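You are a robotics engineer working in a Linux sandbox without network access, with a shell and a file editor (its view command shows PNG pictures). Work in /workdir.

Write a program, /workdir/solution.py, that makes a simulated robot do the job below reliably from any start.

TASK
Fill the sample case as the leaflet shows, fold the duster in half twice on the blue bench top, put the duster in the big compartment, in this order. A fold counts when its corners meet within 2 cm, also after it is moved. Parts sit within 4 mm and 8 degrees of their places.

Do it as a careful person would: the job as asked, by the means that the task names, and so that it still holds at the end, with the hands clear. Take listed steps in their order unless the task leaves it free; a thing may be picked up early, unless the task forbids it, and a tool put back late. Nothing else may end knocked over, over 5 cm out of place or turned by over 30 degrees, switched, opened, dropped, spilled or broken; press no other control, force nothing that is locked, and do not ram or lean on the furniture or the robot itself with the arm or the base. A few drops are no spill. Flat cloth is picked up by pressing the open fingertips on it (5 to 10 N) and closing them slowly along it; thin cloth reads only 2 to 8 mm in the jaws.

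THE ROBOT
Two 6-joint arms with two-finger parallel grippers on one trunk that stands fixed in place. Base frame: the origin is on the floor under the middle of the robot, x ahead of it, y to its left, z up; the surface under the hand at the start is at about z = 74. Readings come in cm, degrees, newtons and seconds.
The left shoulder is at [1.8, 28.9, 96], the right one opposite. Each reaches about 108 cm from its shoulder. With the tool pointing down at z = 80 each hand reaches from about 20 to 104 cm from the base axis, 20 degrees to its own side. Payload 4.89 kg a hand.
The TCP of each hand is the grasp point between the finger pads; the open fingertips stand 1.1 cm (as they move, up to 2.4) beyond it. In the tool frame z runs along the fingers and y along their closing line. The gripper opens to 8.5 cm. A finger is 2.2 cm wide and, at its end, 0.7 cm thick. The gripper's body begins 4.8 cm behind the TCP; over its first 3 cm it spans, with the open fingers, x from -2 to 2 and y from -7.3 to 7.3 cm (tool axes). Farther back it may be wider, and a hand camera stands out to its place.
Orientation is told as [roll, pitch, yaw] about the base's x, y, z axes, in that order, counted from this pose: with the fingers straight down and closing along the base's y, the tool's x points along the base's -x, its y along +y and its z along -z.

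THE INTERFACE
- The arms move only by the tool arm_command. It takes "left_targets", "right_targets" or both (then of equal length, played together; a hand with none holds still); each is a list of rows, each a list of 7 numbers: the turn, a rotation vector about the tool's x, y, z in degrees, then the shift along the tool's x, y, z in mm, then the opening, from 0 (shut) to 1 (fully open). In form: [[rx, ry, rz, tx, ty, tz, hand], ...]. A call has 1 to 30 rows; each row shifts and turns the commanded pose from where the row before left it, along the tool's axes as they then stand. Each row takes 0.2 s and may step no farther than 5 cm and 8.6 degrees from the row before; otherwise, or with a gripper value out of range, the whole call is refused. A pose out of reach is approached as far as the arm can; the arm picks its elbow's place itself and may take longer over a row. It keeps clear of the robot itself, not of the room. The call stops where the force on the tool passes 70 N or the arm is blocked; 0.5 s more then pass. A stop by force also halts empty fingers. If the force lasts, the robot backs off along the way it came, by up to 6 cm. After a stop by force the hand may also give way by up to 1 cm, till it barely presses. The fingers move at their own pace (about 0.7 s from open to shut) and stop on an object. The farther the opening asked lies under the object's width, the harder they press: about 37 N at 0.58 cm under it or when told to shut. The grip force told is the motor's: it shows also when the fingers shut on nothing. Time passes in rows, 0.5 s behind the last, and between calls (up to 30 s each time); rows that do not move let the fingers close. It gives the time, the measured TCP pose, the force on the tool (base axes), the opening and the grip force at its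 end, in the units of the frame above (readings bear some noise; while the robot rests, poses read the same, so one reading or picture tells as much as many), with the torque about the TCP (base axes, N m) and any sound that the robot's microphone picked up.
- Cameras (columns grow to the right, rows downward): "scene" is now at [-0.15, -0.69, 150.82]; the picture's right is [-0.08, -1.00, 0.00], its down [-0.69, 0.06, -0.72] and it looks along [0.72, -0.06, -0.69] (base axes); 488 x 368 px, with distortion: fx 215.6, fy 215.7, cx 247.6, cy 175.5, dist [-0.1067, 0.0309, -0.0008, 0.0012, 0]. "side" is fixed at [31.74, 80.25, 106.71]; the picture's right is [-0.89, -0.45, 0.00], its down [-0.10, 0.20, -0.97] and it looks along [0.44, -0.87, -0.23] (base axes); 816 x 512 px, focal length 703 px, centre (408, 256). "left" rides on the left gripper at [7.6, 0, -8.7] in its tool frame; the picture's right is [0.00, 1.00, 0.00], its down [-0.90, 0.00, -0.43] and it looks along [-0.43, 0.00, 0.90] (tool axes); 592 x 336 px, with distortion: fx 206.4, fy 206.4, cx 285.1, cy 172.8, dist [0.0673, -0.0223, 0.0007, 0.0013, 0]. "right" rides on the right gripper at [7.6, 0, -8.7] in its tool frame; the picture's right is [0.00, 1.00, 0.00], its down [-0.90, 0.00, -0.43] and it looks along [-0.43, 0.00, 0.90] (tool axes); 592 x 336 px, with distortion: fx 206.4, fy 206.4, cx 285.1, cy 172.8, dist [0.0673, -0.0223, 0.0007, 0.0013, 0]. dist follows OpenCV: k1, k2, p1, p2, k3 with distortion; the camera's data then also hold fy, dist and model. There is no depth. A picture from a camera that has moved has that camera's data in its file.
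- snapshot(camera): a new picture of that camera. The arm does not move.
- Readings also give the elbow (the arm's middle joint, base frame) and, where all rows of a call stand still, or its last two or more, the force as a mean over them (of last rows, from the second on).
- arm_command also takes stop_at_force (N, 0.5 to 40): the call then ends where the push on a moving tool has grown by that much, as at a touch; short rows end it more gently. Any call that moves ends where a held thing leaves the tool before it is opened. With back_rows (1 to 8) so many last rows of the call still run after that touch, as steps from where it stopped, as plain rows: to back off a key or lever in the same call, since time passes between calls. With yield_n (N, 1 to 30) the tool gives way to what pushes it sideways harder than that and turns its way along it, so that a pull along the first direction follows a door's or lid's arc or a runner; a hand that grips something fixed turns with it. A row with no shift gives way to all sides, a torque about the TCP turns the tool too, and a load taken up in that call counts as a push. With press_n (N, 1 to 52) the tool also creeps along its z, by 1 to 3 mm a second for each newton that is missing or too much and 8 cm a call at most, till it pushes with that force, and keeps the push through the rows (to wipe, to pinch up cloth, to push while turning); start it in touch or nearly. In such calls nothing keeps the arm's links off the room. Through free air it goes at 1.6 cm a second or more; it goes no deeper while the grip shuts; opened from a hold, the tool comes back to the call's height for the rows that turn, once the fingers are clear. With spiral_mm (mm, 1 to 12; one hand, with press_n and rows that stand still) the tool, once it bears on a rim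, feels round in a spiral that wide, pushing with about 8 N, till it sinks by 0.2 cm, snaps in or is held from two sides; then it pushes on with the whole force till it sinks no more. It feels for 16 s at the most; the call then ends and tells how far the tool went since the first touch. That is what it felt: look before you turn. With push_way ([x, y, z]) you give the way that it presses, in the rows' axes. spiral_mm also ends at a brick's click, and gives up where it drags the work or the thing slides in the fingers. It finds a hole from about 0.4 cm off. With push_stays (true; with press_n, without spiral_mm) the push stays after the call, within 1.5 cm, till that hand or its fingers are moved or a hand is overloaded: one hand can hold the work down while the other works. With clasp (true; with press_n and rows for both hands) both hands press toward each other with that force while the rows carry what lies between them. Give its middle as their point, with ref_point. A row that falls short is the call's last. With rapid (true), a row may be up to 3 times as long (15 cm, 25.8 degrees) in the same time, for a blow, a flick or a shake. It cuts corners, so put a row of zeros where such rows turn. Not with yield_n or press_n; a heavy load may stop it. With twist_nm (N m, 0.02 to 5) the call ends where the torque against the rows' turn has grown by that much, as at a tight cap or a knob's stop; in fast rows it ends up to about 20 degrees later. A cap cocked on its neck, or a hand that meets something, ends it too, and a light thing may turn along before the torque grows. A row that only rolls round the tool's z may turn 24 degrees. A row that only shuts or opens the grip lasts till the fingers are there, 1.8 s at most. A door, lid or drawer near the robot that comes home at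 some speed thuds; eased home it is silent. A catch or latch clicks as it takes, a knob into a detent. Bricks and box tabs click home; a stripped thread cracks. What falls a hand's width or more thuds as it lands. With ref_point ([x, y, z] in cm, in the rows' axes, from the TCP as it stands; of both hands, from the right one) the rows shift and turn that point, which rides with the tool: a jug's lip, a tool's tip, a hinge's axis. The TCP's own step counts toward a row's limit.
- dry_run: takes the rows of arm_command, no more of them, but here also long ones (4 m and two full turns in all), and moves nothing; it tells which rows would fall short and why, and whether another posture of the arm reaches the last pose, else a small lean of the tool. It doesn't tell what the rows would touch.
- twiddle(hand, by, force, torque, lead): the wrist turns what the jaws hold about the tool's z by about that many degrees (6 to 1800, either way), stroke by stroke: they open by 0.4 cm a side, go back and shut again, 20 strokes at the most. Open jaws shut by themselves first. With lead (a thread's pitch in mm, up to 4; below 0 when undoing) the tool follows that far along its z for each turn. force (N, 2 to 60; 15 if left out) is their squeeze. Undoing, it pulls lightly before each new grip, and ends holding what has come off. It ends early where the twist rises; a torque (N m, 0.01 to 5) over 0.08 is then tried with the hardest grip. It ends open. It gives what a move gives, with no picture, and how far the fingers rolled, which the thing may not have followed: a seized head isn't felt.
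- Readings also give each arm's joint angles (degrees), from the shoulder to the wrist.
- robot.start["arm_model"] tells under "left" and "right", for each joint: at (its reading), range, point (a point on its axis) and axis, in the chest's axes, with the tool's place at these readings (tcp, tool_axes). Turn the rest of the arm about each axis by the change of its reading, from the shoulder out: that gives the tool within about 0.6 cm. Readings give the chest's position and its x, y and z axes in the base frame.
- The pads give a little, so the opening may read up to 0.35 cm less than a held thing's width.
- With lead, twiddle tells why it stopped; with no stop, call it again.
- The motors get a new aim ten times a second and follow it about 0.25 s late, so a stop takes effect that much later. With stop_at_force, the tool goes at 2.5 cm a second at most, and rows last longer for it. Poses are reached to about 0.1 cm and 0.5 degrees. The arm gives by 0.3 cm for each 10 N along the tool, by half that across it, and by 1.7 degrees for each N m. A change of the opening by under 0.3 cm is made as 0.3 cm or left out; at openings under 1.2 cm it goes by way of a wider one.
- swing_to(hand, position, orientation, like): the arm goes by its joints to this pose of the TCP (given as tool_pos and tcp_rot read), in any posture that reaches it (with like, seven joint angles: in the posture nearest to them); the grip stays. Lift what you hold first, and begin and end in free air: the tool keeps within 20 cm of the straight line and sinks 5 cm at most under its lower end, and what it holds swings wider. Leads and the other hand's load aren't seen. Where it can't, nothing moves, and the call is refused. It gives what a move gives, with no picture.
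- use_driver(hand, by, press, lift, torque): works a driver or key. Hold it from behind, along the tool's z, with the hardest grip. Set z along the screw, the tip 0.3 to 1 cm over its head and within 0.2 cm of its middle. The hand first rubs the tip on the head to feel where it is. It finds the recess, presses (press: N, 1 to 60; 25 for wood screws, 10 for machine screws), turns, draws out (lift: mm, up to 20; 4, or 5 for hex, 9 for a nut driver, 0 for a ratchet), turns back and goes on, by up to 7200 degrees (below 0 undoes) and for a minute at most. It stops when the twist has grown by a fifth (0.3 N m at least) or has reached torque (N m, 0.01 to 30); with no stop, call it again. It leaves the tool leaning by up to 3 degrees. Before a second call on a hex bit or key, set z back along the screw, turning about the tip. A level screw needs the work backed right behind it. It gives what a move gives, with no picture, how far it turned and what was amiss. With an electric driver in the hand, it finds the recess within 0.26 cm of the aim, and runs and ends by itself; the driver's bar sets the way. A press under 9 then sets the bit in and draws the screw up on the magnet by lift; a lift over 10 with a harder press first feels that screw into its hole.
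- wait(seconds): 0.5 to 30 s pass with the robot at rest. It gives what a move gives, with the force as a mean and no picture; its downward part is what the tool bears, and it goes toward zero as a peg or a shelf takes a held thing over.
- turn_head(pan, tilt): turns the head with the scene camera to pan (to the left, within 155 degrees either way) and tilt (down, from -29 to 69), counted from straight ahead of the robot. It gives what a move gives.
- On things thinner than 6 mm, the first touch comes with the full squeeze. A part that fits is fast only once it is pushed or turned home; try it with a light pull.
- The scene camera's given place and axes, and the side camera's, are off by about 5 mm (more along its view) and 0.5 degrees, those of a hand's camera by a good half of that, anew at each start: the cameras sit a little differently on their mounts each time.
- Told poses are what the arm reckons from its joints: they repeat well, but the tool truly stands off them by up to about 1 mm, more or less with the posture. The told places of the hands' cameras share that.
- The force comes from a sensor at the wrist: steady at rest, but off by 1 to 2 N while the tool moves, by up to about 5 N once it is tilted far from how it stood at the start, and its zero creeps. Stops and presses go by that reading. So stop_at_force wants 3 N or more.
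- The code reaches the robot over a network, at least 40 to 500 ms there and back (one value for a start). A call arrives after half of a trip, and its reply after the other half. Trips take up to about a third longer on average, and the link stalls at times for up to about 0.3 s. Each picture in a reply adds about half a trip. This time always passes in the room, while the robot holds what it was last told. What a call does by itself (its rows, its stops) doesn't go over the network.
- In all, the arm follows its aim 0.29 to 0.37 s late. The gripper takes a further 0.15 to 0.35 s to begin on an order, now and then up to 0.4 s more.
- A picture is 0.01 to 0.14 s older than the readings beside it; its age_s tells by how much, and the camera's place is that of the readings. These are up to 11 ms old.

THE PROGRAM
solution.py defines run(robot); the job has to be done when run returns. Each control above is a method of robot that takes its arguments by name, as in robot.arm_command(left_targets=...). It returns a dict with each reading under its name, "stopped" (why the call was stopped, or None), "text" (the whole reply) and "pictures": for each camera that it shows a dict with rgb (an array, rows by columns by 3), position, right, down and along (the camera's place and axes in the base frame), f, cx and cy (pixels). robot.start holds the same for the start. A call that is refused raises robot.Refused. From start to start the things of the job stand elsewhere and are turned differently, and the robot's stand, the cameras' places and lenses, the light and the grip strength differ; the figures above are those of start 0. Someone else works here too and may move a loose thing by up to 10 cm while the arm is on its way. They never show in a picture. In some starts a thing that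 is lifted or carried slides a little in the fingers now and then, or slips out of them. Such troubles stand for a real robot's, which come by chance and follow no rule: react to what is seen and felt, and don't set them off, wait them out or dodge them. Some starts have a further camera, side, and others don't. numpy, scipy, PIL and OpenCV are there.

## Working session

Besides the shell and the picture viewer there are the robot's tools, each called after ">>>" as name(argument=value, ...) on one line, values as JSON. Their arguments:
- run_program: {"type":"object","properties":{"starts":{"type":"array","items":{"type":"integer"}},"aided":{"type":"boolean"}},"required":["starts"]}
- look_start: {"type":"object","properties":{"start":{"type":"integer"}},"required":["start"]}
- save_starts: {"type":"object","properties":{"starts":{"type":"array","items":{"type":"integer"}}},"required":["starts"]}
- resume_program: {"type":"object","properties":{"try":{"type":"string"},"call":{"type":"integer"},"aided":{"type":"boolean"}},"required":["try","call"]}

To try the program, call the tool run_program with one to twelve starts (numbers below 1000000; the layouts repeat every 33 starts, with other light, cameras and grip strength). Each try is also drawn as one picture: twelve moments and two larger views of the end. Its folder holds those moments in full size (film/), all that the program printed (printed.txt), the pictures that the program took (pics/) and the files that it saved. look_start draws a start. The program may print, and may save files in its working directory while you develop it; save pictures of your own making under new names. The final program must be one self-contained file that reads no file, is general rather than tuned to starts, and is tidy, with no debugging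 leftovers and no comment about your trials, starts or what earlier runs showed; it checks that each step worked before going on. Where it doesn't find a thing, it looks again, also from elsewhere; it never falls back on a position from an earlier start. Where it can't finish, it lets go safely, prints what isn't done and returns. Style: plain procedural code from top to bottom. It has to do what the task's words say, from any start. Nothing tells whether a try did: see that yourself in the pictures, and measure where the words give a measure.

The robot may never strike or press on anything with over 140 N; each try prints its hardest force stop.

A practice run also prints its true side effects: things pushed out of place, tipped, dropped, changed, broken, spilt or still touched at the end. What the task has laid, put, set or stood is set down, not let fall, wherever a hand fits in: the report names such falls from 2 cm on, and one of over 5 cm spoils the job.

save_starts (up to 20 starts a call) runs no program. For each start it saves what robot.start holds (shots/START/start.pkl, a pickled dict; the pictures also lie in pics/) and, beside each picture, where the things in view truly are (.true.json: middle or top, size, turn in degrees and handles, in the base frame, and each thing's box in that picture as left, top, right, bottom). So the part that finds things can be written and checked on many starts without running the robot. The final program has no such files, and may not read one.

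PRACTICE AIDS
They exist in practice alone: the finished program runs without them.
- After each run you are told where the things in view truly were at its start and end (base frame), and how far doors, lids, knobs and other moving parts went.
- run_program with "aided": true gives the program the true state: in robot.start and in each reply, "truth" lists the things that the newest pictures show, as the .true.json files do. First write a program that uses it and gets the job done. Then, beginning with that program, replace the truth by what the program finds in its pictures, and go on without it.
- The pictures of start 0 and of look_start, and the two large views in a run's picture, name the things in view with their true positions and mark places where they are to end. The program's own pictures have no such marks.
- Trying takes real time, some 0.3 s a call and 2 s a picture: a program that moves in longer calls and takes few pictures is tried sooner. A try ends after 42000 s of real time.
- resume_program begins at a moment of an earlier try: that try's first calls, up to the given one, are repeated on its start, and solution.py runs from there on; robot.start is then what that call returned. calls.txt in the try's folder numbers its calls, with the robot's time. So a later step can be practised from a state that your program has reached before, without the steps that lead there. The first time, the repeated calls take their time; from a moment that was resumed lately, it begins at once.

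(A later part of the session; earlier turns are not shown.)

```bash
cd /workdir && cat dev/see.py
```

```text
def placed(frame, points):
    """Points given in a frame (x, y, yaw), in the base frame."""
    points = np.asarray(points, float)
    return frame[:2] + points[..., :1] * heading(frame[2]) + points[..., 1:2] * heading(frame[2] + 90)


def within(frame, points):
    """Points of the base frame, in a frame (x, y, yaw)."""
    return (np.asarray(points, float) - frame[:2]) @ np.stack([heading(frame[2]), heading(frame[2] + 90)], 1)


def raised(points, z):
    points = np.asarray(points, float)
    return np.concatenate([points, np.full_like(points[..., :1], z)], -1)


def rectangle(half):
    return np.array([[1, 1], [-1, 1], [-1, -1], [1, -1]]) * half


def sample(image, pixels):
    pixels = np.asarray(pixels, np.float32)
    return cv2.remap(image, pixels[..., 0], pixels[..., 1], cv2.INTER_LINEAR, borderValue=0)


def corrected(picture, error):
    """The picture with its camera shifted along and turned about the camera's own axes."""
    frame = np.stack([picture[k] for k in ('right', 'down', 'along')], 1)
    turned = frame @ Rotation.from_rotvec(error[3:], degrees=True).as_matrix()
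    return {**picture, 'position': picture['position'] + frame @ error[:3],
            'right': turned[:, 0], 'down': turned[:, 1], 'along': turned[:, 2]}


def balanced(picture, gain):
    """The picture with its colours balanced on the bench top; where that is out of view, by the given gain."""
    colours = plan_view(picture, picture['rgb'], (62, picture['position'][1] - 30), (40, 60), 0.5, BENCH)
    colours = colours.reshape(-1, 3).astype(np.float32)
    blue = colours[(colours[:, 2] > 1.3 * colours[:, 0]) & (colours[:, 2] > 1.15 * colours[:, 1]) & (colours[:, 2] > 80)]
    if len(blue) > 600:
        gain = np.float32(COLOUR['bench'] / np.median(blue, 0))
    colours = picture['rgb'] * gain
    shares = colours / np.maximum(colours.sum(-1, keepdims=True), 1)
    off = {}
    for name, colour in COLOUR.items():
        tones = np.float32([colour, np.minimum(colour, 255 * gain)])
        off[name] = np.minimum(*(np.hypot(shares[..., 0] - tone[0], shares[..., 1] - tone[1])
                                 for tone in tones / tones.sum(1, keepdims=True)))
    return {**picture, 'gain': gain, 'colours': colours, 'light': colours.mean(-1), 'off': off}


def past_fingers(picture, opening):
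    """Marks the pixels of a hand camera's picture that the fingers leave free."""
    rows, columns = np.indices(picture['rgb'].shape[:2])
    below = rows - picture['cy'] - 18
    shown = (below < 0) | (abs(columns - picture['cx']) > 28 + 9 * opening + 1.7 * below)
    shown[:5], shown[-5:], shown[:, :5], shown[:, -5:] = 0, 0, 0, 0
    return np.uint8(shown)


def look(camera):
    picture = corrected(call('snapshot', camera=camera)['pictures'][camera], state['error'][camera])
    picture = balanced(picture, state['gain'][camera])
    state['gain'][camera] = picture['gain']
    return {**picture, 'shown': past_fingers(picture, gap(camera)) if camera in HANDS else np.ones_like(picture['rgb'][..., 0])}


def likeness(picture, name):
    """How much each pixel has the colour of this thing, from 0 to 1."""
    off = dict(picture['off'])
    own = off.pop(name if name in off else 'white')
    dim, bright = {'white': (140, 205), 'remote': (140, 205), 'battery pack': (65, 115), 'foam': (65, 115),
                   'shaded white': (60, 220), 'shaded label': (30, 90)}.get(name, (30, 50))
    return (np.clip(0.5 + (np.min(list(off.values()), 0) - own) / 0.04, 0, 1)
            * np.clip((picture['light'] - dim) / (bright - dim), 0, 1))


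def find_edges(picture, like, ends, reach):
    """Looks across short lines (their ends in pixels, the thing on their right) for the thing's edge.

    Returns the pixels of the edge, and for which of the lines it was found.
    """
    middle, along = ends.mean(1), ends[:, 1] - ends[:, 0]
    outward = along[:, ::-1] * [1, -1] / np.maximum(np.linalg.norm(along, axis=1, keepdims=True), 1e-9)
    steps = np.arange(-reach - 2.5, reach + 2.6, 0.5)
    lines = middle[:, None] + steps[:, None] * outward[:, None]
    colours, inside = sample(picture['colours'], lines), sample(like, lines)
    slope = np.linalg.norm(colours[:, 7:-3] - colours[:, 3:-7], axis=-1)
    drop = inside[:, 1:-9] - inside[:, 9:-1]
    peak = (slope * np.clip(drop, 0, 0.4))[:, 1:-1].argmax(1) + 1
    k = np.arange(len(ends))
    before, top, after = (slope[k, peak + d] for d in (-1, 0, 1))
    offset = steps[peak + 5] + 0.25 * np.clip((after - before) / np.maximum(2 * top - before - after, 1e-6), -2, 2)
    in_view = ((lines > 1) & (lines < np.array(like.shape[::-1]) - 2)).all((1, 2))
    return middle + offset[:, None] * outward, in_view & (drop[k, peak] > 0.2) & (top > 15)


def edge_misses(ends, pixels):
    along = ends[:, 1] - ends[:, 0]
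    rel = pixels - ends.mean(1)
    return (rel[:, 0] * along[:, 1] - rel[:, 1] * along[:, 0]) / np.maximum(np.linalg.norm(along, axis=1), 1e-9)


def robust_fit(misses, x, scale):
    """Least squares that heeds wide misses little. The last misses, one for each unknown, are kept in full."""
    for _ in range(6):
        now = misses(x)
        slopes = np.stack([(misses(x + step) - now) / 1e-3 for step in np.eye(len(x)) * 1e-3], 1)
        weights = 1 / np.sqrt(1 + (now / scale) ** 2)
        weights[-len(x):] = 1
        x = x - np.linalg.lstsq(slopes * weights[:, None], now * weights, rcond=None)[0]
    return x


def cut_up(a, b, count):
    points = np.linspace(a, b, count + 1)
    return np.stack([points[:-1], points[1:]], 1)


# ---------------------------------------------------------------- the case

def pocket(name):
    half = COMPARTMENT if name == 'duster' else (np.array(SIZE[name][:2]) + PLAY) / 2
    return PLACE[name] + rectangle(half)


def foam_edges(empty):
    """The foam's edges round the big compartment and the empty pockets, as short lines in the case's frame."""
    lines = []
    for name in ('duster', *empty):
        corners = pocket(name)
        for k in (3, 0) if name == 'duster' else range(4):
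            a, b = corners[k], corners[(k + 1) % 4]
            lines.append(cut_up(a + 0.25 * unit(b - a), b - 0.25 * unit(b - a), max(4, int(np.linalg.norm(b - a) * 1.2))))
    return np.concatenate(lines)


def fit_case(pictures, case, empty, doubt=0.15):
    """Fits the case, and within the given doubt the camera's error, to the foam's edges.

    Returns the case, the error and the share of the edges in view that lie where they should.
    """
    lines = foam_edges(empty)
    likes = [likeness(picture, 'foam') for picture in pictures]

    def drawn(x):
        return [project(corrected(picture, x[3:]), raised(placed(case + x[:3], lines), FOAM)) for picture in pictures]

    def misses(x):
        return np.concatenate([edge_misses(ends[good], pixels[good]) for ends, (pixels, good) in zip(drawn(x), found)]
                              + [x[:3] / (0.4, 0.4, 0.8), x[3:] / doubt])

    x = np.zeros(9)
    for reach in (7, 3, 2):
        shown = [sample(picture['shown'], ends).all(1) for picture, ends in zip(pictures, drawn(x))]
        found = [find_edges(*given, reach) for given in zip(pictures, likes, drawn(x))]
        found = [(pixels, good & visible) for (pixels, good), visible in zip(found, shown)]
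        x = robust_fit(misses, x, reach / 4)
    return case + x[:3], x[3:], (abs(misses(x)[:-9]) < 0.8).sum() / max(sum(map(np.sum, shown)), 25)


def spot_case(picture):
    """The case's rough place, from the pattern of its foam, and how well that pattern fits."""
    cell, origin, half = 0.4, np.array([45.0, picture['position'][1] - 55]), 54
    grey = plan_view(picture, likeness(picture, 'foam') - np.float32(picture['colours'].max(-1) < 90), origin, (80, 110), cell, FOAM)
    best = (-1.0, None)
    for yaw in range(0, 360, 3):
        pattern = np.zeros((2 * half + 1,) * 2, np.float32)
        for corners, value in [(rectangle(CASE), -1), (rectangle(CASE - 0.7), 1)] + [(pocket(name), -1) for name in PLACE]:
            polygon = placed(np.array([0, 0, yaw]), corners)[:, ::-1] / cell + half
            cv2.fillConvexPoly(pattern, np.int32(polygon * 16), value, shift=4)
        _, score, _, at = cv2.minMaxLoc(cv2.filter2D(grey, -1, pattern / abs(pattern).sum(), borderType=cv2.BORDER_CONSTANT))
        if score > best[0]:
            best = score, np.array([*(origin + cell * np.array(at[::-1])), yaw])
    return best[::-1]


# ---------------------------------------------------------------- the parts
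# A part's pose is the middle of its underside, the bearing of its length, and the rise of its front end in degrees.

def part_axes(part):
    return Rotation.from_euler('yz', [-part[4], part[3]], degrees=True).as_matrix()


def in_hand(part):
    return part[2] > HOVER - 0.8


def shape(name, part):
    """The corners of what stands out of a part, in its own axes.

    That is a stick's body, the battery's label, and the remote's top face (in the hand, its body).
    """
    width, length, height = SIZE[name]
    if name == 'battery pack':
        return raised(rectangle(LABEL), height)
    if name == 'remote':
        return np.concatenate([raised(rectangle((length / 2, width / 2)), z) for z in ((height, 0) if in_hand(part) else (height,))])
    hidden = FOAM - FLOOR if abs(part[2] - FLOOR) < 0.2 and np.linalg.norm(within(state['case'], part[:2]) - PLACE[name]) < 1 else 0
    section = [(0, height - DOME) + heading(angle) * (width / 2, DOME) for angle in range(0, 181, 30)]
    section += [(-width / 2, hidden), (width / 2, hidden)]
    return np.array([(end * length / 2, *corner) for end in (1, -1) for corner in section])


def nudged(part, x):
    return part + [*(part_axes(part) @ x[:3]), *x[3:]]


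def outline(picture, name, part):
    """The part's outline in a picture, as short lines in the part's own axes."""
    corners = shape(name, part)
    pixels = project(picture, part[:3] + corners @ part_axes(part).T)
    hull = cv2.convexHull(np.float32(pixels), returnPoints=False).ravel()
    return np.concatenate([cut_up(corners[a], corners[b], int(np.clip(np.linalg.norm(pixels[a] - pixels[b]) / 3, 1, 8)))
                           for a, b in zip(hull, np.roll(hull, -1))])


def fit_part(picture, name, part, doubt, first=5):
    """Fits a part's pose to its outline; doubt is along, across and up, then in bearing and rise.

    Returns the pose and the share of the outline that lies where it should.
    """
    shade = {'white': 'shaded white'}
    if in_hand(part):
        shade.update({'battery pack': 'shaded label', 'remote': 'shaded white'})
    like = likeness(picture, shade.get(name, name))

    def drawn(x):
        moved = nudged(part, x[:5])
        return project(picture, moved[:3] + lines @ part_axes(moved).T)

    def misses(x):
        return np.concatenate([edge_misses(drawn(x)[good], pixels[good]) - x[5], x / (*doubt, 0.3)])

    fits = []
    for along in (0.0, -0.6, 0.6):
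        x = np.array([along, 0, 0, 0, 0, 0])
        for reach in (first, 3, 2):
            lines = outline(picture, name, nudged(part, x[:5]))
            pixels, good = find_edges(picture, like, drawn(x), reach)
            x = robust_fit(misses, x, reach / 3)
        fits.append((nudged(part, x[:5]), (abs(misses(x)[:-6]) < 1.0).sum() / len(lines)))
    return max(fits, key=lambda fit: fit[1] - abs(fit[0][4] - part[4]) / 100)


def distance_from(picture, name, part):
    """For each pixel, how many pixels it lies outside the part's outline."""
    outside = np.ones(picture['light'].shape, np.uint8)
    pixels = project(picture, part[:3] + shape(name, part) @ part_axes(part).T)
    cv2.fillConvexPoly(outside, cv2.convexHull(np.int32(pixels * 16)), 0, shift=4)
    return cv2.distanceTransform(outside, cv2.DIST_L2, 3)


def filled(picture, name, part):
    """The share of the part's outline that has the part's colour."""
    return cv2.mean(np.uint8(likeness(picture, name) > 0.5), np.uint8(distance_from(picture, name, part) == 0))[0]


def level_at(xy, name):
    """The height of what a part at this place lies on."""
    uv = within(state['case'], xy)
    if (abs(uv) > CASE).any():
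        return BENCH
    sunk = (abs(uv - PLACE['duster']) < COMPARTMENT).all() or np.linalg.norm(uv - PLACE[name]) < 0.5
    return FLOOR if sunk else FOAM


def spot_part(picture, name):
    """The part's pose if this picture shows it on the bench or on the case, else None."""
    mask = cv2.morphologyEx(np.uint8(likeness(picture, name) > 0.5), cv2.MORPH_CLOSE, np.ones((3, 3)))
    bench = likeness(picture, 'bench')
    width, length = 2 * LABEL[::-1] if name == 'battery pack' else SIZE[name][:2]
    height = SIZE[name][2] * (1.0 if name == 'battery pack' else 0.6)
    best = (0.0, None)
    for contour in cv2.findContours(mask, cv2.RETR_LIST, cv2.CHAIN_APPROX_NONE)[0]:
        if not 16 < len(contour) < 500:
            continue
        level = level_at(unproject(picture, contour, BENCH + height).mean(0), name)
        middle, sides, angle = cv2.minAreaRect(np.float32(unproject(picture, contour, level + height)))
        if not (0.45 * width < min(sides) < width + 1.6 and 0.7 * length < max(sides) < length + 2.0):
            continue
        frame = np.array([*middle, angle + 90 * (sides[1] > sides[0])])
        ring = placed(frame, [heading(a) * (np.array(SIZE[name][1::-1]) / 2 + 2.0) for a in range(0, 360, 15)])
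        on_bench = sample(bench, project(picture, raised(ring, BENCH))[None])[0] > 0.5
        on_case = (abs(within(state['case'], ring)) < CASE + 0.5).all(1)
        lettering = (abs(within(state['case'], middle) - PLACE['duster']) < (5.0, 1.0)).all() and name not in STICKS[:-1]
        if (on_bench | on_case).mean() < 0.5 or lettering or not 50 < middle[0] < 120:
            continue
        part, share = fit_part(picture, name, np.array([*middle, level, frame[2], 0.0]), (1, 1, 0.05, 10, 0.5))
        if DEBUG: print(name, part, share, filled(picture, name, part))
        if share > max(best[0], 0.4) and filled(picture, name, part) > 0.4:
            best = share, part
    return best[1]


def seat(name):
    """The part's pose in its pocket."""
    return np.array([*placed(state['case'], PLACE[name]), FLOOR, state['case'][2] + 90, 0.0])


def overflow(picture, name):
    """The cm2 of the part's colour that show outside of where the part would be seen if it sat in its pocket."""
    pixel = (seat(name)[:3] - picture['position']) @ picture['along'] / picture['f']
    away = distance_from(picture, name, seat(name)) * pixel
    rim = (away > 0.12 + pixel) & (away < 1.0)
    for other in STICKS:
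        if other != name:
            rim &= distance_from(picture, other, seat(other)) > 3
    return (likeness(picture, name)[rim] > 0.6).sum() * pixel ** 2


def lies_flat(picture, name):
    """Whether a picture from the side shows the part fully down in its pocket."""
    goal = seat(name)
    if name in STICKS:
        log('   check', filled(picture, name, goal), overflow(picture, name))
        return filled(picture, name, goal) > 0.45 and overflow(picture, name) < 0.12
    part, share = fit_part(picture, name, goal, (1, 1, 0.01, 5, 0.1))
    log('   check', share, within(goal[[0, 1, 3]], part[:2]), part[3] - goal[3])
    return share > 0.7 and (abs(within(goal[[0, 1, 3]], part[:2])) < (0.45, 0.3)).all() and abs(part[3] - goal[3]) < 3
```

```bash
cd /workdir && cat dev/parts.py
```

```text
# ---------------------------------------------------------------- surveying

def empty_pockets():
    return [name for name in PARTS if name not in state['seated']]


def refit_case(picture, stress=()):
    """Brings the case's place up to date. Returns the picture as it fits the case, or None if the case is not there."""
    case, error, share = fit_case([picture], state['case'], empty_pockets() + list(stress))
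    log('   case', case, share, error)
    if share < 0.5 or np.linalg.norm(case[:2] - state['case'][:2]) > 1.5:
        return None
    state['case'] = case
    return corrected(picture, error)


def survey(hand, y, x=69.0, z=112.0):
    """Looks down on the bench from high up, and notes where the case and the loose parts are."""
    park(OTHER[hand])
    travel(hand, leaning(hand, (x, y), z, 0.0, 8.0), opening=JAWS)
    picture = look(hand)
    if state['case'] is None or refit_case(picture) is None:
        case, score = spot_case(picture)
        case, _, share = fit_case([picture], case, empty_pockets())
        log('   spot case', case, score, share)
        if score > 0.45 and share > 0.6:
            state['case'] = case
    if state['case'] is not None:
        for name in empty_pockets():
            part = spot_part(picture, name)
            if part is not None:
                state['parts'][name] = part
    return picture


def hand_for(y):
    return 'left' if y > 8 else 'right'


def find_case():
    state['case'], last = None, state['case']
    for y in ([] if last is None else [last[1]]) + [-10, 20, -40, 45, 5]:
        survey(hand_for(y), y)
        if state['case'] is not None:
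            return True
    state['case'] = last
    return False


def find_part(name):
    for x, dy, z in ((69, -30, 112), (69, 0, 112), (82, -25, 102), (66, -25, 100), (80, 5, 100), (69, -55, 108), (69, 30, 108)):
        if name not in state['parts']:
            y = state['case'][1] + dy
            survey(hand_for(y), y, x, z)
    return state['parts'].get(name)


def calibrate(hand):
    """Finds how the hand's camera sits on its mount, from three views of the case."""
    park(OTHER[hand])
    target = np.array([min(state['case'][0], 78), np.clip(state['case'][1] * SIDE[hand], -10, 60) * SIDE[hand], BENCH])
    pictures = []
    for yaw, distance in ((-75, 30), (0, 42), (75, 30)):
        q = viewing(hand, target, yaw + bearing(target - shoulder(hand)) / 2, distance)
        if q is not None:
            travel(hand, q, opening=JAWS)
            pictures.append(look(hand))
    if pictures:
        case, error, share = fit_case(pictures, state['case'], empty_pockets(), 0.3)
        log('calibrate', hand, len(pictures), case, error, share)
        if share > 0.7 and abs(error).max() < 1.5:
            state['case'], state['error'][hand] = case, state['error'][hand] + error


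# ---------------------------------------------------------------- filling the case
# A hold is the place of a held part in the tool's axes and the tool's pitch against the part.

def hold_of(q, part):
    return axes(q).T @ (part[:3] - q[:3]), heading(q[3]) @ q[4:] - part[4]


def holding(hold, part):
    """The tool's pose that gives a held part this pose."""
    q = pose(part, part[2], part[3], heading(part[3]) * (hold[1] + part[4]))
    q[:3] -= axes(q) @ hold[0]
    return q


def held_part(hand, hold):
    q = where(hand)
    return np.array([*(q[:3] + axes(q) @ hold[0]), q[3], heading(q[3]) @ q[4:] - hold[1]])


def workable(hand, q):
    """Whether the hand can come down to this pose without its camera coming near the leaflet."""
    camera = q[:3] + axes(q) @ CAMERA
    return camera[0] < max(q[0] + 4.5, 101) and all(reachable(hand, p, 80.2) for p in (q, shifted(q, dz=3), drawn_back(q, 9)))


def grasp_yaws(hand, part, pitch, twist=0, roll=0):
    """The yaws with which the hand can take the part, the one that leaves the wrist most room first."""
    poses = [tips_at(part, part[2], part[3] + twist + flip, 3.0, pitch, roll) for flip in (0, 180)]
    return [q[3] for q in sorted(poses, key=lambda q: abs(posture(hand, q)[4])) if workable(hand, q)]


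def hover_shift(pitch):
    """How far beyond its pocket a part has to hover for the camera to see the pocket's near end."""
    return 1.6 if pitch < 15 else 0.0


def insertion(hand, name, pitch):
    """The yaw and the dip with which the hand can put the part in its pocket, or None."""
    for dip in (DIP, -DIP):
        for yaw in grasp_yaws(hand, seat(name), pitch):
            hover = tips_at(seat(name)[:2] + heading(yaw) * hover_shift(pitch), HOVER + 0.5, yaw, 1.2, pitch)
            entry = tips_at(seat(name), FOAM + 1.0, yaw, 1.2, pitch + dip)
            if pitch + dip < 37 and reachable(hand, hover, 80.2) and reachable(hand, entry, 80.2):
                return yaw, dip
    return None


def take(hand, name, part, yaw, pitch, roll=0, rise=0.15):
    """Looks at the part from close by, feels for the surface beside it and grips it. Returns the hold, or None."""
    width, length, _ = SIZE[name]
    twist = np.radians(abs(wrap(yaw - part[3], 180)))
    across_jaws = length if twist > 1 else width
    opening = min(JAWS, length + 1.2 if twist > 1 else width / np.cos(twist) + 2.2 * np.tan(twist) + 1.6)
    park(OTHER[hand])
    travel(hand, drawn_back(tips_at(part, part[2], yaw, opening, pitch, roll), 9), opening=opening)
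    seen = spot_part(look(hand), name)
    log('   seen', seen, 'for', part)
    state['parts'].pop(name, None)
    if seen is None:
        return None
    turn = wrap(seen[3] - part[3], 180)
    if np.linalg.norm(seen[:2] - part[:2]) > 2.0 or abs(turn) > 12:
        state['parts'][name] = seen
        return None
    q = tips_at(seen, seen[2], yaw + turn, opening, pitch, roll)
    go(hand, drawn_back(q, 3.5))
    go(hand, drawn_back(q, 0.5), stop_at_force=4)
    if where(hand)[2] < q[2] + 0.7:
        go(hand, shifted(q, dz=-1.1), step=0.25, stop_at_force=3.5)
    above = where(hand)[2] - q[2]
    log('   touch', above)
    if above > (0.45 if seen[2] == BENCH else 1.0):
        state['hindered'].add(name)
        go(hand, drawn_back(where(hand), 5))
        return None
    q = shifted(q, dz=above + rise + finger_length(across_jaws) - finger_length(opening))
    go(hand, q)
    jaws([hand], 0.0)
    log('   gap', gap(hand))
    if not across_jaws - 0.35 < gap(hand) < across_jaws + (0.6 if twist < 0.1 else 1.5):
        let_go(hand, opening)
        return None
    return hold_of(where(hand), np.array([*seen[:2], seen[2] + above, q[3], 0.0]))


def let_go(hand, opening):
    jaws([hand], min(opening, JAWS))
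    go(hand, shifted(where(hand), dz=3))


def carry(hand, hold, part):
    """Lifts the held part just over the case's rim and brings it to this pose. Returns whether it is still held."""
    width = gap(hand)
    now = held_part(hand, hold)
    height = CARRY if np.linalg.norm(part[:2] - now[:2]) > 3 else HOVER
    if not go(hand, shifted(where(hand), dz=max(height - now[2], 0))):
        go(hand, shifted(holding(hold, part), dz=height - part[2]), holding(hold, part), step=4.0)
    return gap(hand) > width - 0.5


def set_down(hand, hold, name, part):
    """Lays the held part on the bench in this pose, by touch."""
    if carry(hand, hold, part + [0, 0, HOVER - BENCH, 0, 0]):
        q = holding(hold, part)
        if not go(hand, shifted(q, dz=1.2), stop_at_force=4):
            go(hand, shifted(q, dz=-1.0), step=0.25, stop_at_force=3.5)
        state['parts'][name] = part
    let_go(hand, gap(hand) + 1.6)


def free_spot(near, suits, half=(5.5, 3.6)):
    """A pose for a part on a bare piece of the bench that suits the given test, or None."""
    picture = survey(hand_for(state['case'][1] - 8), state['case'][1] - 8)
    bare = np.uint8((likeness(picture, 'bench') > 0.5) & (picture['light'] > 105)) * picture['shown']
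    cloth = np.uint8(likeness(picture, 'yellow') > 0.5)
    cloth = cv2.dilate(cv2.erode(cloth, np.ones((9, 9))), np.ones((35, 35)))
    footprint = np.stack(np.meshgrid(*(np.linspace(-h, h, int(h * 3)) for h in half)), -1)
    spots = [np.array([x, state['case'][1] + dy, BENCH, yaw, 0.0])
             for x in range(66, 92, 2) for dy in range(-56, 42, 2) for yaw in range(0, 180, 30)]
    for spot in sorted(spots, key=lambda spot: np.linalg.norm(spot[:2] - near[0]) + np.linalg.norm(spot[:2] - near[1]) + spot[0]):
        points = placed(spot[[0, 1, 3]], footprint)
        if points[..., 0].min() > 61.5 and sample(bare, project(picture, raised(points, BENCH))).all():
            ways = np.linspace(near, [spot[:2]] * 2, 30)
            if not sample(cloth, project(picture, raised(ways, BENCH + 2))).any() and suits(spot):
                return spot
    return None


def rough_grasp(name, part):
    """Any way to take the part: the hand, its yaw, pitch and roll. None if there is none."""
    twists = (90, 0) if name in state['hindered'] else (0, 15, -15, 30, -30)
    options = [(twist, pitch, roll) for twist in twists for pitch in range(-35, 36, 5) for roll in (0, 8, -8, 16, -16, 24, -24)]
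    for twist, pitch, roll in sorted(options, key=lambda o: twists.index(o[0]) / 2 + abs(o[1]) / 25 + abs(o[2]) / 5):
        for hand in (hand_for(part[1]), OTHER[hand_for(part[1])]):
            for yaw in grasp_yaws(hand, part, pitch, twist, roll):
                return hand, yaw, pitch, roll
    return None


def relay(name, part, suits, half=(5.5, 3.6)):
    """Brings the part to a bare spot that suits the given test. Returns whether it got there."""
    grasp = rough_grasp(name, part)
    state['hindered'].discard(name)
    if grasp is None:
        return False
    hand, yaw, pitch, roll = grasp
    twist = 90 * round(wrap(yaw - part[3], 180) / 90)
    spot = free_spot([part[:2], seat(name)[:2]], lambda spot: grasp_yaws(hand, spot, pitch, twist) and suits(spot), half)
    log('   relay', grasp, spot)
    hold = None if spot is None else take(hand, name, part, yaw, pitch, roll)
    if hold is None:
        return False
    if roll:
        hold = np.array([0, 0, finger_length(gap(hand)) + 0.5]), pitch
    set_down(hand, hold, name, np.array([*spot[:3], grasp_yaws(hand, spot, pitch, twist)[0], 0.0]))
    if name in state['parts']:
        state['parts'][name] = spot
    return name in state['parts']


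def set_upright(name):
    """Rolls a stick that lies on its side back onto its base, holding it by its ends."""
    def rollers(spot):
        return [(hand, yaw) for hand in HANDS[::-1] for yaw in grasp_yaws(hand, spot, 30, 90) if yaw in grasp_yaws(hand, spot, -40, 90)]

    part = find_part(name)
    if part is None or not relay(name, part, rollers, (7.0, 4.5)):
        return
    hand, yaw = rollers(state['parts'][name])[0]
    for first, last in ((-40, 30), (30, -40)):
        hold = take(hand, name, state['parts'][name], yaw, first)
        if hold is None:
            return
        middle = held_part(hand, hold) + [0, 0, 0.6, 0, 0]
        hold = hold_of(where(hand), middle)
        rolled = middle + [0, 0, 0, 0, last - first]
        go(hand, holding(hold, middle + [0, 0, 1.2, 0, 0]), holding(hold, rolled + [0, 0, 1.2, 0, 0]))
        go(hand, holding(hold, rolled), step=0.25, stop_at_force=3.5)
        let_go(hand, JAWS)
        part = np.array([*middle[:2], BENCH, yaw + 90, 0.0])
        yaws = grasp_yaws(hand, part, 0)
        if not yaws or take(hand, name, part, yaws[0], 0) is None:
            return
        state['parts'][name] = np.array([*where(hand)[:2], BENCH, where(hand)[3], 0.0])
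        upright = gap(hand) < ON_ITS_SIDE
        let_go(hand, 3.0)
        if upright:
            return


def dipped(goal, name, dip, inset, z, aside):
    """The part's pose with one end low at the height z, that end lying inset from its place in the pocket."""
    end = -np.sign(dip) * SIZE[name][1] / 2
    low = np.array([*placed(goal[[0, 1, 3]], (end - np.sign(end) * inset, aside)), z, goal[3], dip])
    return nudged(low, np.array([-end, 0, 0, 0, 0]))


def insert(hand, hold, name, yaw, dip):
    """Dips one end of the held part into its pocket, draws it against the pocket's end and levels it.

    Returns 'in', 'lost', or 'held' if the part has to be laid down and taken anew.
    """
    for aside in (0.0, 0.09, -0.09, 0.0):
        goal = seat(name)
        goal[3] = yaw + wrap(goal[3] - yaw, 180)
        if not carry(hand, hold, nudged(goal, np.array([hover_shift(hold[1]), 0, HOVER - FLOOR, 0, 0]))):
            return 'lost'
        picture = look(hand)
        picture['shown'] *= distance_from(picture, name, held_part(hand, hold)) > 12
        picture = refit_case(picture, [name] * 2)
        if picture is None:
            return 'held'
        part, share = fit_part(picture, name, held_part(hand, hold), (0.5, 0.3, 0.15, 0.3, 2), 9)
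        log('   in hand', part_axes(part).T @ (part[:3] - held_part(hand, hold)[:3]), (part - held_part(hand, hold))[3:], share, filled(picture, name, part))
        if share < 0.45 or abs(part[4]) > 10:
            return 'held'
        hold = hold_of(where(hand), part)
        goal = seat(name)
        goal[3] = yaw + wrap(goal[3] - yaw, 180)

        def aim(tilt, inset, z):
            return holding(hold, dipped(goal, name, tilt, inset, z, aside))

        go(hand, aim(dip, 0.4, FOAM + 1.4), aim(dip, 0.4, FOAM + 0.3))
        log('   entry', within(goal[[0, 1, 3]], where(hand)[:2]) - within(goal[[0, 1, 3]], aim(dip, 0.4, FOAM + 0.3)[:2]))
        stopped = go(hand, aim(dip, 0.4, FOAM - 0.45), step=0.25, stop_at_force=3.5)
        log('   dipped', within(goal[[0, 1, 3]], where(hand)[:2]) - within(goal[[0, 1, 3]], aim(dip, 0.4, FOAM + 0.3)[:2]), state['now'][hand + '_wrist_force'])
        if not stopped:
            go(hand, aim(dip, -0.03, FOAM - 0.45), aim(dip / 2, -0.06, FOAM - 0.4))
            log('   half', state['now'][hand + '_wrist_force'])
            if not go(hand, aim(dip / 4, -0.06, FOAM - 0.4), aim(dip / 100, -0.06, FOAM - 0.3), step=0.2, stop_at_force=6):
                go(hand, aim(dip / 100, -0.03, FLOOR - 0.2), step=0.2, stop_at_force=3.5)
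            log('   depth', FOAM - held_part(hand, hold)[2], held_part(hand, hold)[4], state['now'][hand + '_wrist_force'])
            if held_part(hand, hold)[2] < FOAM - 0.25:
                let_go(hand, SIZE[name][0] + 1.0)
                return 'in'
    return 'held'


def sits_well(hand, name, yaw):
    """Looks at the part's pocket from the side, where a part that is not fully down stands out."""
    views = [viewing(hand, seat(name)[:3], turn, 19, aside) for turn in (yaw, yaw + 180) for aside in (13, -13)]
    for q in sorted((q for q in views if q is not None), key=lambda q: abs(wrap(q[3] - yaw)) + q[0])[:2]:
        travel(hand, q)
        picture = look(hand)
        state['seated'].add(name)
        picture = refit_case(picture)
        state['seated'].discard(name)
        if picture is not None and lies_flat(picture, name):
            return True
    return False


def route(name, part):
    """The hand and its pitch that take the part from this pose straight to its pocket, or None."""
    for pitch in (0, 5, 10, -5, 15, -10, 20, -15, 25, -20, -25, 30):
        for hand in HANDS[::-1]:
            if grasp_yaws(hand, part, pitch) and insertion(hand, name, pitch):
                return hand, pitch
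    return None


def put_in(name):
    """One go at bringing a part to its pocket. Returns whether it sits there."""
    part = find_part(name)
    log(name, part, '#%d' % state.get('n', 0), state['now']['time_s'])
    if part is None:
        return False
    way = route(name, part) if part[2] < BENCH + 0.3 and name not in state['hindered'] else None
    if way is None:
        relay(name, part, lambda spot: route(name, spot))
        return False
    hand, pitch = way
    log('   way', way, insertion(hand, name, pitch))
    rise = 0.55 - 0.004 * abs(pitch) if name in STICKS else 0.7
    hold = take(hand, name, part, grasp_yaws(hand, part, pitch)[0], pitch, rise=rise)
    if hold is None:
        return False
    origin = held_part(hand, hold)
    if name in STICKS and gap(hand) > ON_ITS_SIDE:
        let_go(hand, 3.0)
        state['parts'][name] = origin
        set_upright(name)
        return False
    yaw, dip = insertion(hand, name, pitch)
    outcome = insert(hand, hold, name, yaw, dip)
    log('   outcome', outcome)
    if outcome == 'held':
        set_down(hand, hold, name, origin)
        find_case()
    return outcome == 'in' and sits_well(hand, name, yaw)


def fill_case():
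    """Puts the parts in, in the leaflet's order. Returns those that it could not."""
    for _ in range(3):
        for name in empty_pockets():
            if any(put_in(name) for _ in range(8)):
                state['seated'].add(name)
        picture = refit_case(survey(hand_for(state['case'][1]), state['case'][1], z=104))
        if picture is not None:
            log('final', [round(filled(picture, name, seat(name)), 2) for name in PARTS])
            state['seated'] = {name for name in state['seated'] if filled(picture, name, seat(name)) > 0.3}
        if not empty_pockets():
            break
    return empty_pockets()
```

```bash
cd /workdir && ls runs runs/018* | head -60; cat tl.py lg.py dev/t24.py dev/off.py; cat b.sh; ls dev
```

```text
runs:
003_start0
004_start0
004_start1
004_start3
004_start4
005_start1
005_start12
005_start13
005_start4
005_start5
005_start9
006_start16
006_start18
006_start20
006_start7
007_start12
007_start18
007_start20
007_start21
007_start3
007_start4
007_start5
007_start7
008_start0
008_start1
008_start16
008_start17
008_start2
008_start20
008_start22
008_start4
008_start5
008_start6
008_start7
008_start8
009_start15
009_start17
009_start22
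009_start24
009_start25
009_start26
009_start3
009_start7
010_start10
010_start16
010_start17
010_start18
010_start2
010_start20
010_start25
010_start4
010_start6
010_start7
010_start8
010_start9
011_start10
011_start16
011_start17
011_start18
import sys,re
for r in sys.argv[1:]:
    out=[]
    for l in open(f'runs/{r}/log.txt'):
        w=l.split()
        if l.startswith('zone'): out.append('[%s %s front %s %s]'%(w[1],w[2],w[3],l[l.index('{'):].strip()))
        elif l.startswith('== attempt'): out.append('\n  A%s/%s'%(w[2],w[3]))
        elif l.startswith('== box'): out.append('box'+re.findall(r'\[.*?\]',l)[1].replace(' ','')+w[-1])
        elif l.startswith('=='): out.append(' '.join(w[1:]))
        elif w[0] in('pinched','taken'): out.append(w[0][0]+w[1]+'('+','.join(re.findall(r'gap ([\d.]+)',l))+')')
        elif w[0]=='side': out.append('side' if w[1]=='True' else '')
        elif w[0]=='brought': out.append(''.join('!' for g in re.findall(r'gap ([\d.]+)',l) if float(g)<0.04))
        elif w[0]=='look': out.append('L'+w[1][1:])
        elif w[0]=='excess': out.append('e%.1f'%float(w[-1]))
        elif w[0]=='tail': out.append('d%.1f'%float(w[-1]))
        elif w[0]=='edge': out.append('edge'+''.join(w[1:]))
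        elif w[0]=='below' and w[1][0]!='#': out.append('below')
        elif w[0]=='slid': out.append('slid')
        elif w[0]=='released': out.append('R'+w[1][1:])
        elif w[0]=='taut': out.append('taut%.1f/%.1f'%(float(w[1]),float(w[3])))
        elif w[0]=='stopped:': out.append('STOP '+' '.join(w[4:14]))
    print(r,' '.join(o for o in out if o))
import sys,re
# compact log: lg.py run [from to]
lo,hi=(int(sys.argv[2]),int(sys.argv[3])) if len(sys.argv)>2 else (0,9999); n=0
for l in open(f'runs/{sys.argv[1]}/log.txt'):
    m=re.search(r'#(\d+)',l)
    if m: n=int(m[1])
    if not lo<=n<=hi: continue
    l=re.sub(r' t [\d.]+ real \d+','',l.rstrip()); l=re.sub(r'F \[.*?\] ','',l)
    if l.startswith('look'): l=re.sub(r' [lr] \[.*?\] gap [\d.]+','',l)
    print(l.replace(', ',',').replace('  ',' ')[:260])
import re,sys,glob,numpy as np,ast
def corners(l):
    m=re.search(r'\((\[\[.*?\]\])',l); return np.array(ast.literal_eval(m[1]))
for f in sorted(glob.glob('runs/%s_start*/log.txt'%sys.argv[1])):
    L=open(f).read().split('\n'); front=None; folds=0
    for i,l in enumerate(L):
        if l.startswith('zone'): front=round(float(l.split()[3]))
        if l.startswith('== attempt'): folds=int(l.split()[3])
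        if l.startswith('scooped') and L[i-1].startswith('   overhangs'):
            seen=L[i-1].split('overhangs')[1]
            C=corners(L[i-3]); T=corners(L[i+1]); S=corners(L[i])
            k=[j for j in range(4) if C[j,0]<front]
            k.sort(key=lambda j:(-round(C[j,1]/8),C[j,2]))
            print(f.split('/')[1][4:],folds,seen,' | '.join('out %.1f dn %.1f len %.1f -> %.1f %.1f'%(front-C[j,0],74.1-C[j,2],np.hypot(front-C[j,0],max(74.1-C[j,2],0)),front-T[j,0],T[j,2]-74.1) for j in k), re.findall(r'gap ([\d.]+)',L[i+1]))
import pickle,glob,os,sys,time
sys.path.insert(0,'/workdir')
from mont import mont
exec(open('/workdir/dev/const.py').read()); exec(open('/workdir/dev/core.py').read()); exec(open('/workdir/dev/see.py').read()); exec(open('/workdir/dev/parts.py').read())
exec(open('/workdir/dev/clsee.py').read())
def log(*a): pass
np.set_printoptions(precision=2,suppress=True,linewidth=200)
DEBUG=0
def shots(run,n=999):
    out=[]; G={}
    for f in sorted(glob.glob(f'/workdir/runs/{run}/s[0-9]*.pkl'),key=lambda f:int(os.path.basename(f)[1:].split('_')[0])):
        d=pickle.load(open(f,'rb')); d['cam']=f[:-4].split('_')[-1]; d['file']=os.path.basename(f); out.append(d)
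        if len(out)<=n: d['pic']=balanced(d['pic'],G.get(d['cam'],np.ones(3,np.float32))); G[d['cam']]=d['pic']['gain']; d['pic']['shown']=past_fingers(d['pic'],d['now'].get(d['cam']+'_finger_gap',0))
    return out
def tr(d,name): return [t for t in d['now'].get('truth') or [] if t['name']==name]
def tcase(d):
    t=[t for t in tr(d,'sample case') if t['centre'][0]>60]; return np.array(t[0]['centre'][:2]+[t[0]['yaw']],float) if t else None
def bgr(p): return cv2.cvtColor(p['rgb'],cv2.COLOR_RGB2BGR)

def tparts(d):
    out={}
    st=tr(d,'neon sample')
    if len(st)==8: out.update(zip(STICKS,st))
    for n in PARTS[8:]:
        if tr(d,n): out[n]=tr(d,n)[0]
    return out
def shot(run,n):
    f=glob.glob(f'/workdir/runs/{run}/s{n:03d}_*.pkl')[0]; d=pickle.load(open(f,'rb')); d['cam']=f[:-4].split('_')[-1]
    p=d['pic']
    if d['cam'] in d.get('error',{}): p=corrected(p,d['error'][d['cam']])
    d['pic']=balanced(p,np.ones(3,np.float32)); d['pic']['shown']=past_fingers(d['pic'],d['now'].get(d['cam']+'_finger_gap',0)); return d
def nums(run): return sorted(int(os.path.basename(f)[1:].split('_')[0]) for f in glob.glob(f'/workdir/runs/{run}/s[0-9]*.pkl'))

def draw_cloth(d,size=48,cell=0.16,label='',centre=None,z=74.2):
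    t=(tr(d,'duster') or [None])[0]; state.setdefault('front',56); ol=cloth_outline(d['pic'])
    c=centre if centre is not None else (ol.max(0)+ol.min(0))/2 if ol is not None else np.array(t['centre'][:2])
    o=c-size/2; im=plan_view(d['pic'],bgr(d['pic']),o,(size+.001,size+.001),cell,z); P=lambda p:tuple(int(v) for v in ((np.array(p[:2])-o)[::-1]/cell))
    if ol is not None:
        for k in cloth_corners(ol):
            col=(0,120,0) if squareness(k)>0.4 else (90,90,90)
            for e,r in zip(k['edges'],k['runs']): cv2.line(im,P(k['tip']),P(k['tip']+e*min(r,4)),col,1)
            cv2.putText(im,'%d/%.1f'%(k['angle'],squareness(k)),P(k['tip']-heading(k['inward'])*2+(0,-2)),0,0.33,(255,255,255),1)
    if t:
        for k,p in enumerate(t['own_corners']):
            cv2.circle(im,P(p),3,(0,0,255),1); cv2.putText(im,f'{k}',P(np.array(p[:2])+0.8),0,0.35,(0,0,255),1)
    cv2.putText(im,f"{label} {t and t['lies_open']}",(3,12),0,0.4,(255,255,255),1)
    return im
#!/bin/bash
cd /workdir; cat dev/const.py dev/core.py dev/see.py dev/parts.py $(for f in "${@:1:$#-1}"; do echo dev/$f.py; done) dev/dbg.py dev/${@: -1}.py > solution.py; python3 -m py_compile solution.py && date
base0.py
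cl0.py
cloth.py
cloth_v1.py
cloth_v2.py
cloth_v3.py
cloth_v4.py
clsee.py
clsee_v1.py
const.py
core.py
core_v1.py
dbg.py
e1.py
e2.py
e3.py
e4.py
e5.py
e6.py
fake.py
lay.py
m1.py
m2.py
m3.py
main.py
off.py
p1.py
parts.py
see.py
t1.py
t10.py
t11.py
t12.py
t13.py
t14.py
t15.py
t16.py
t17.py
t18.py
t19.py
t2.py
t20.py
t21.py
t22.py
t23.py
t24.py
t25.py
t26.py
t27.py
t28.py
t3.py
t4.py
t5.py
t6.py
t7.py
t8.py
t9.py
t_kin.py
wrap.py
```

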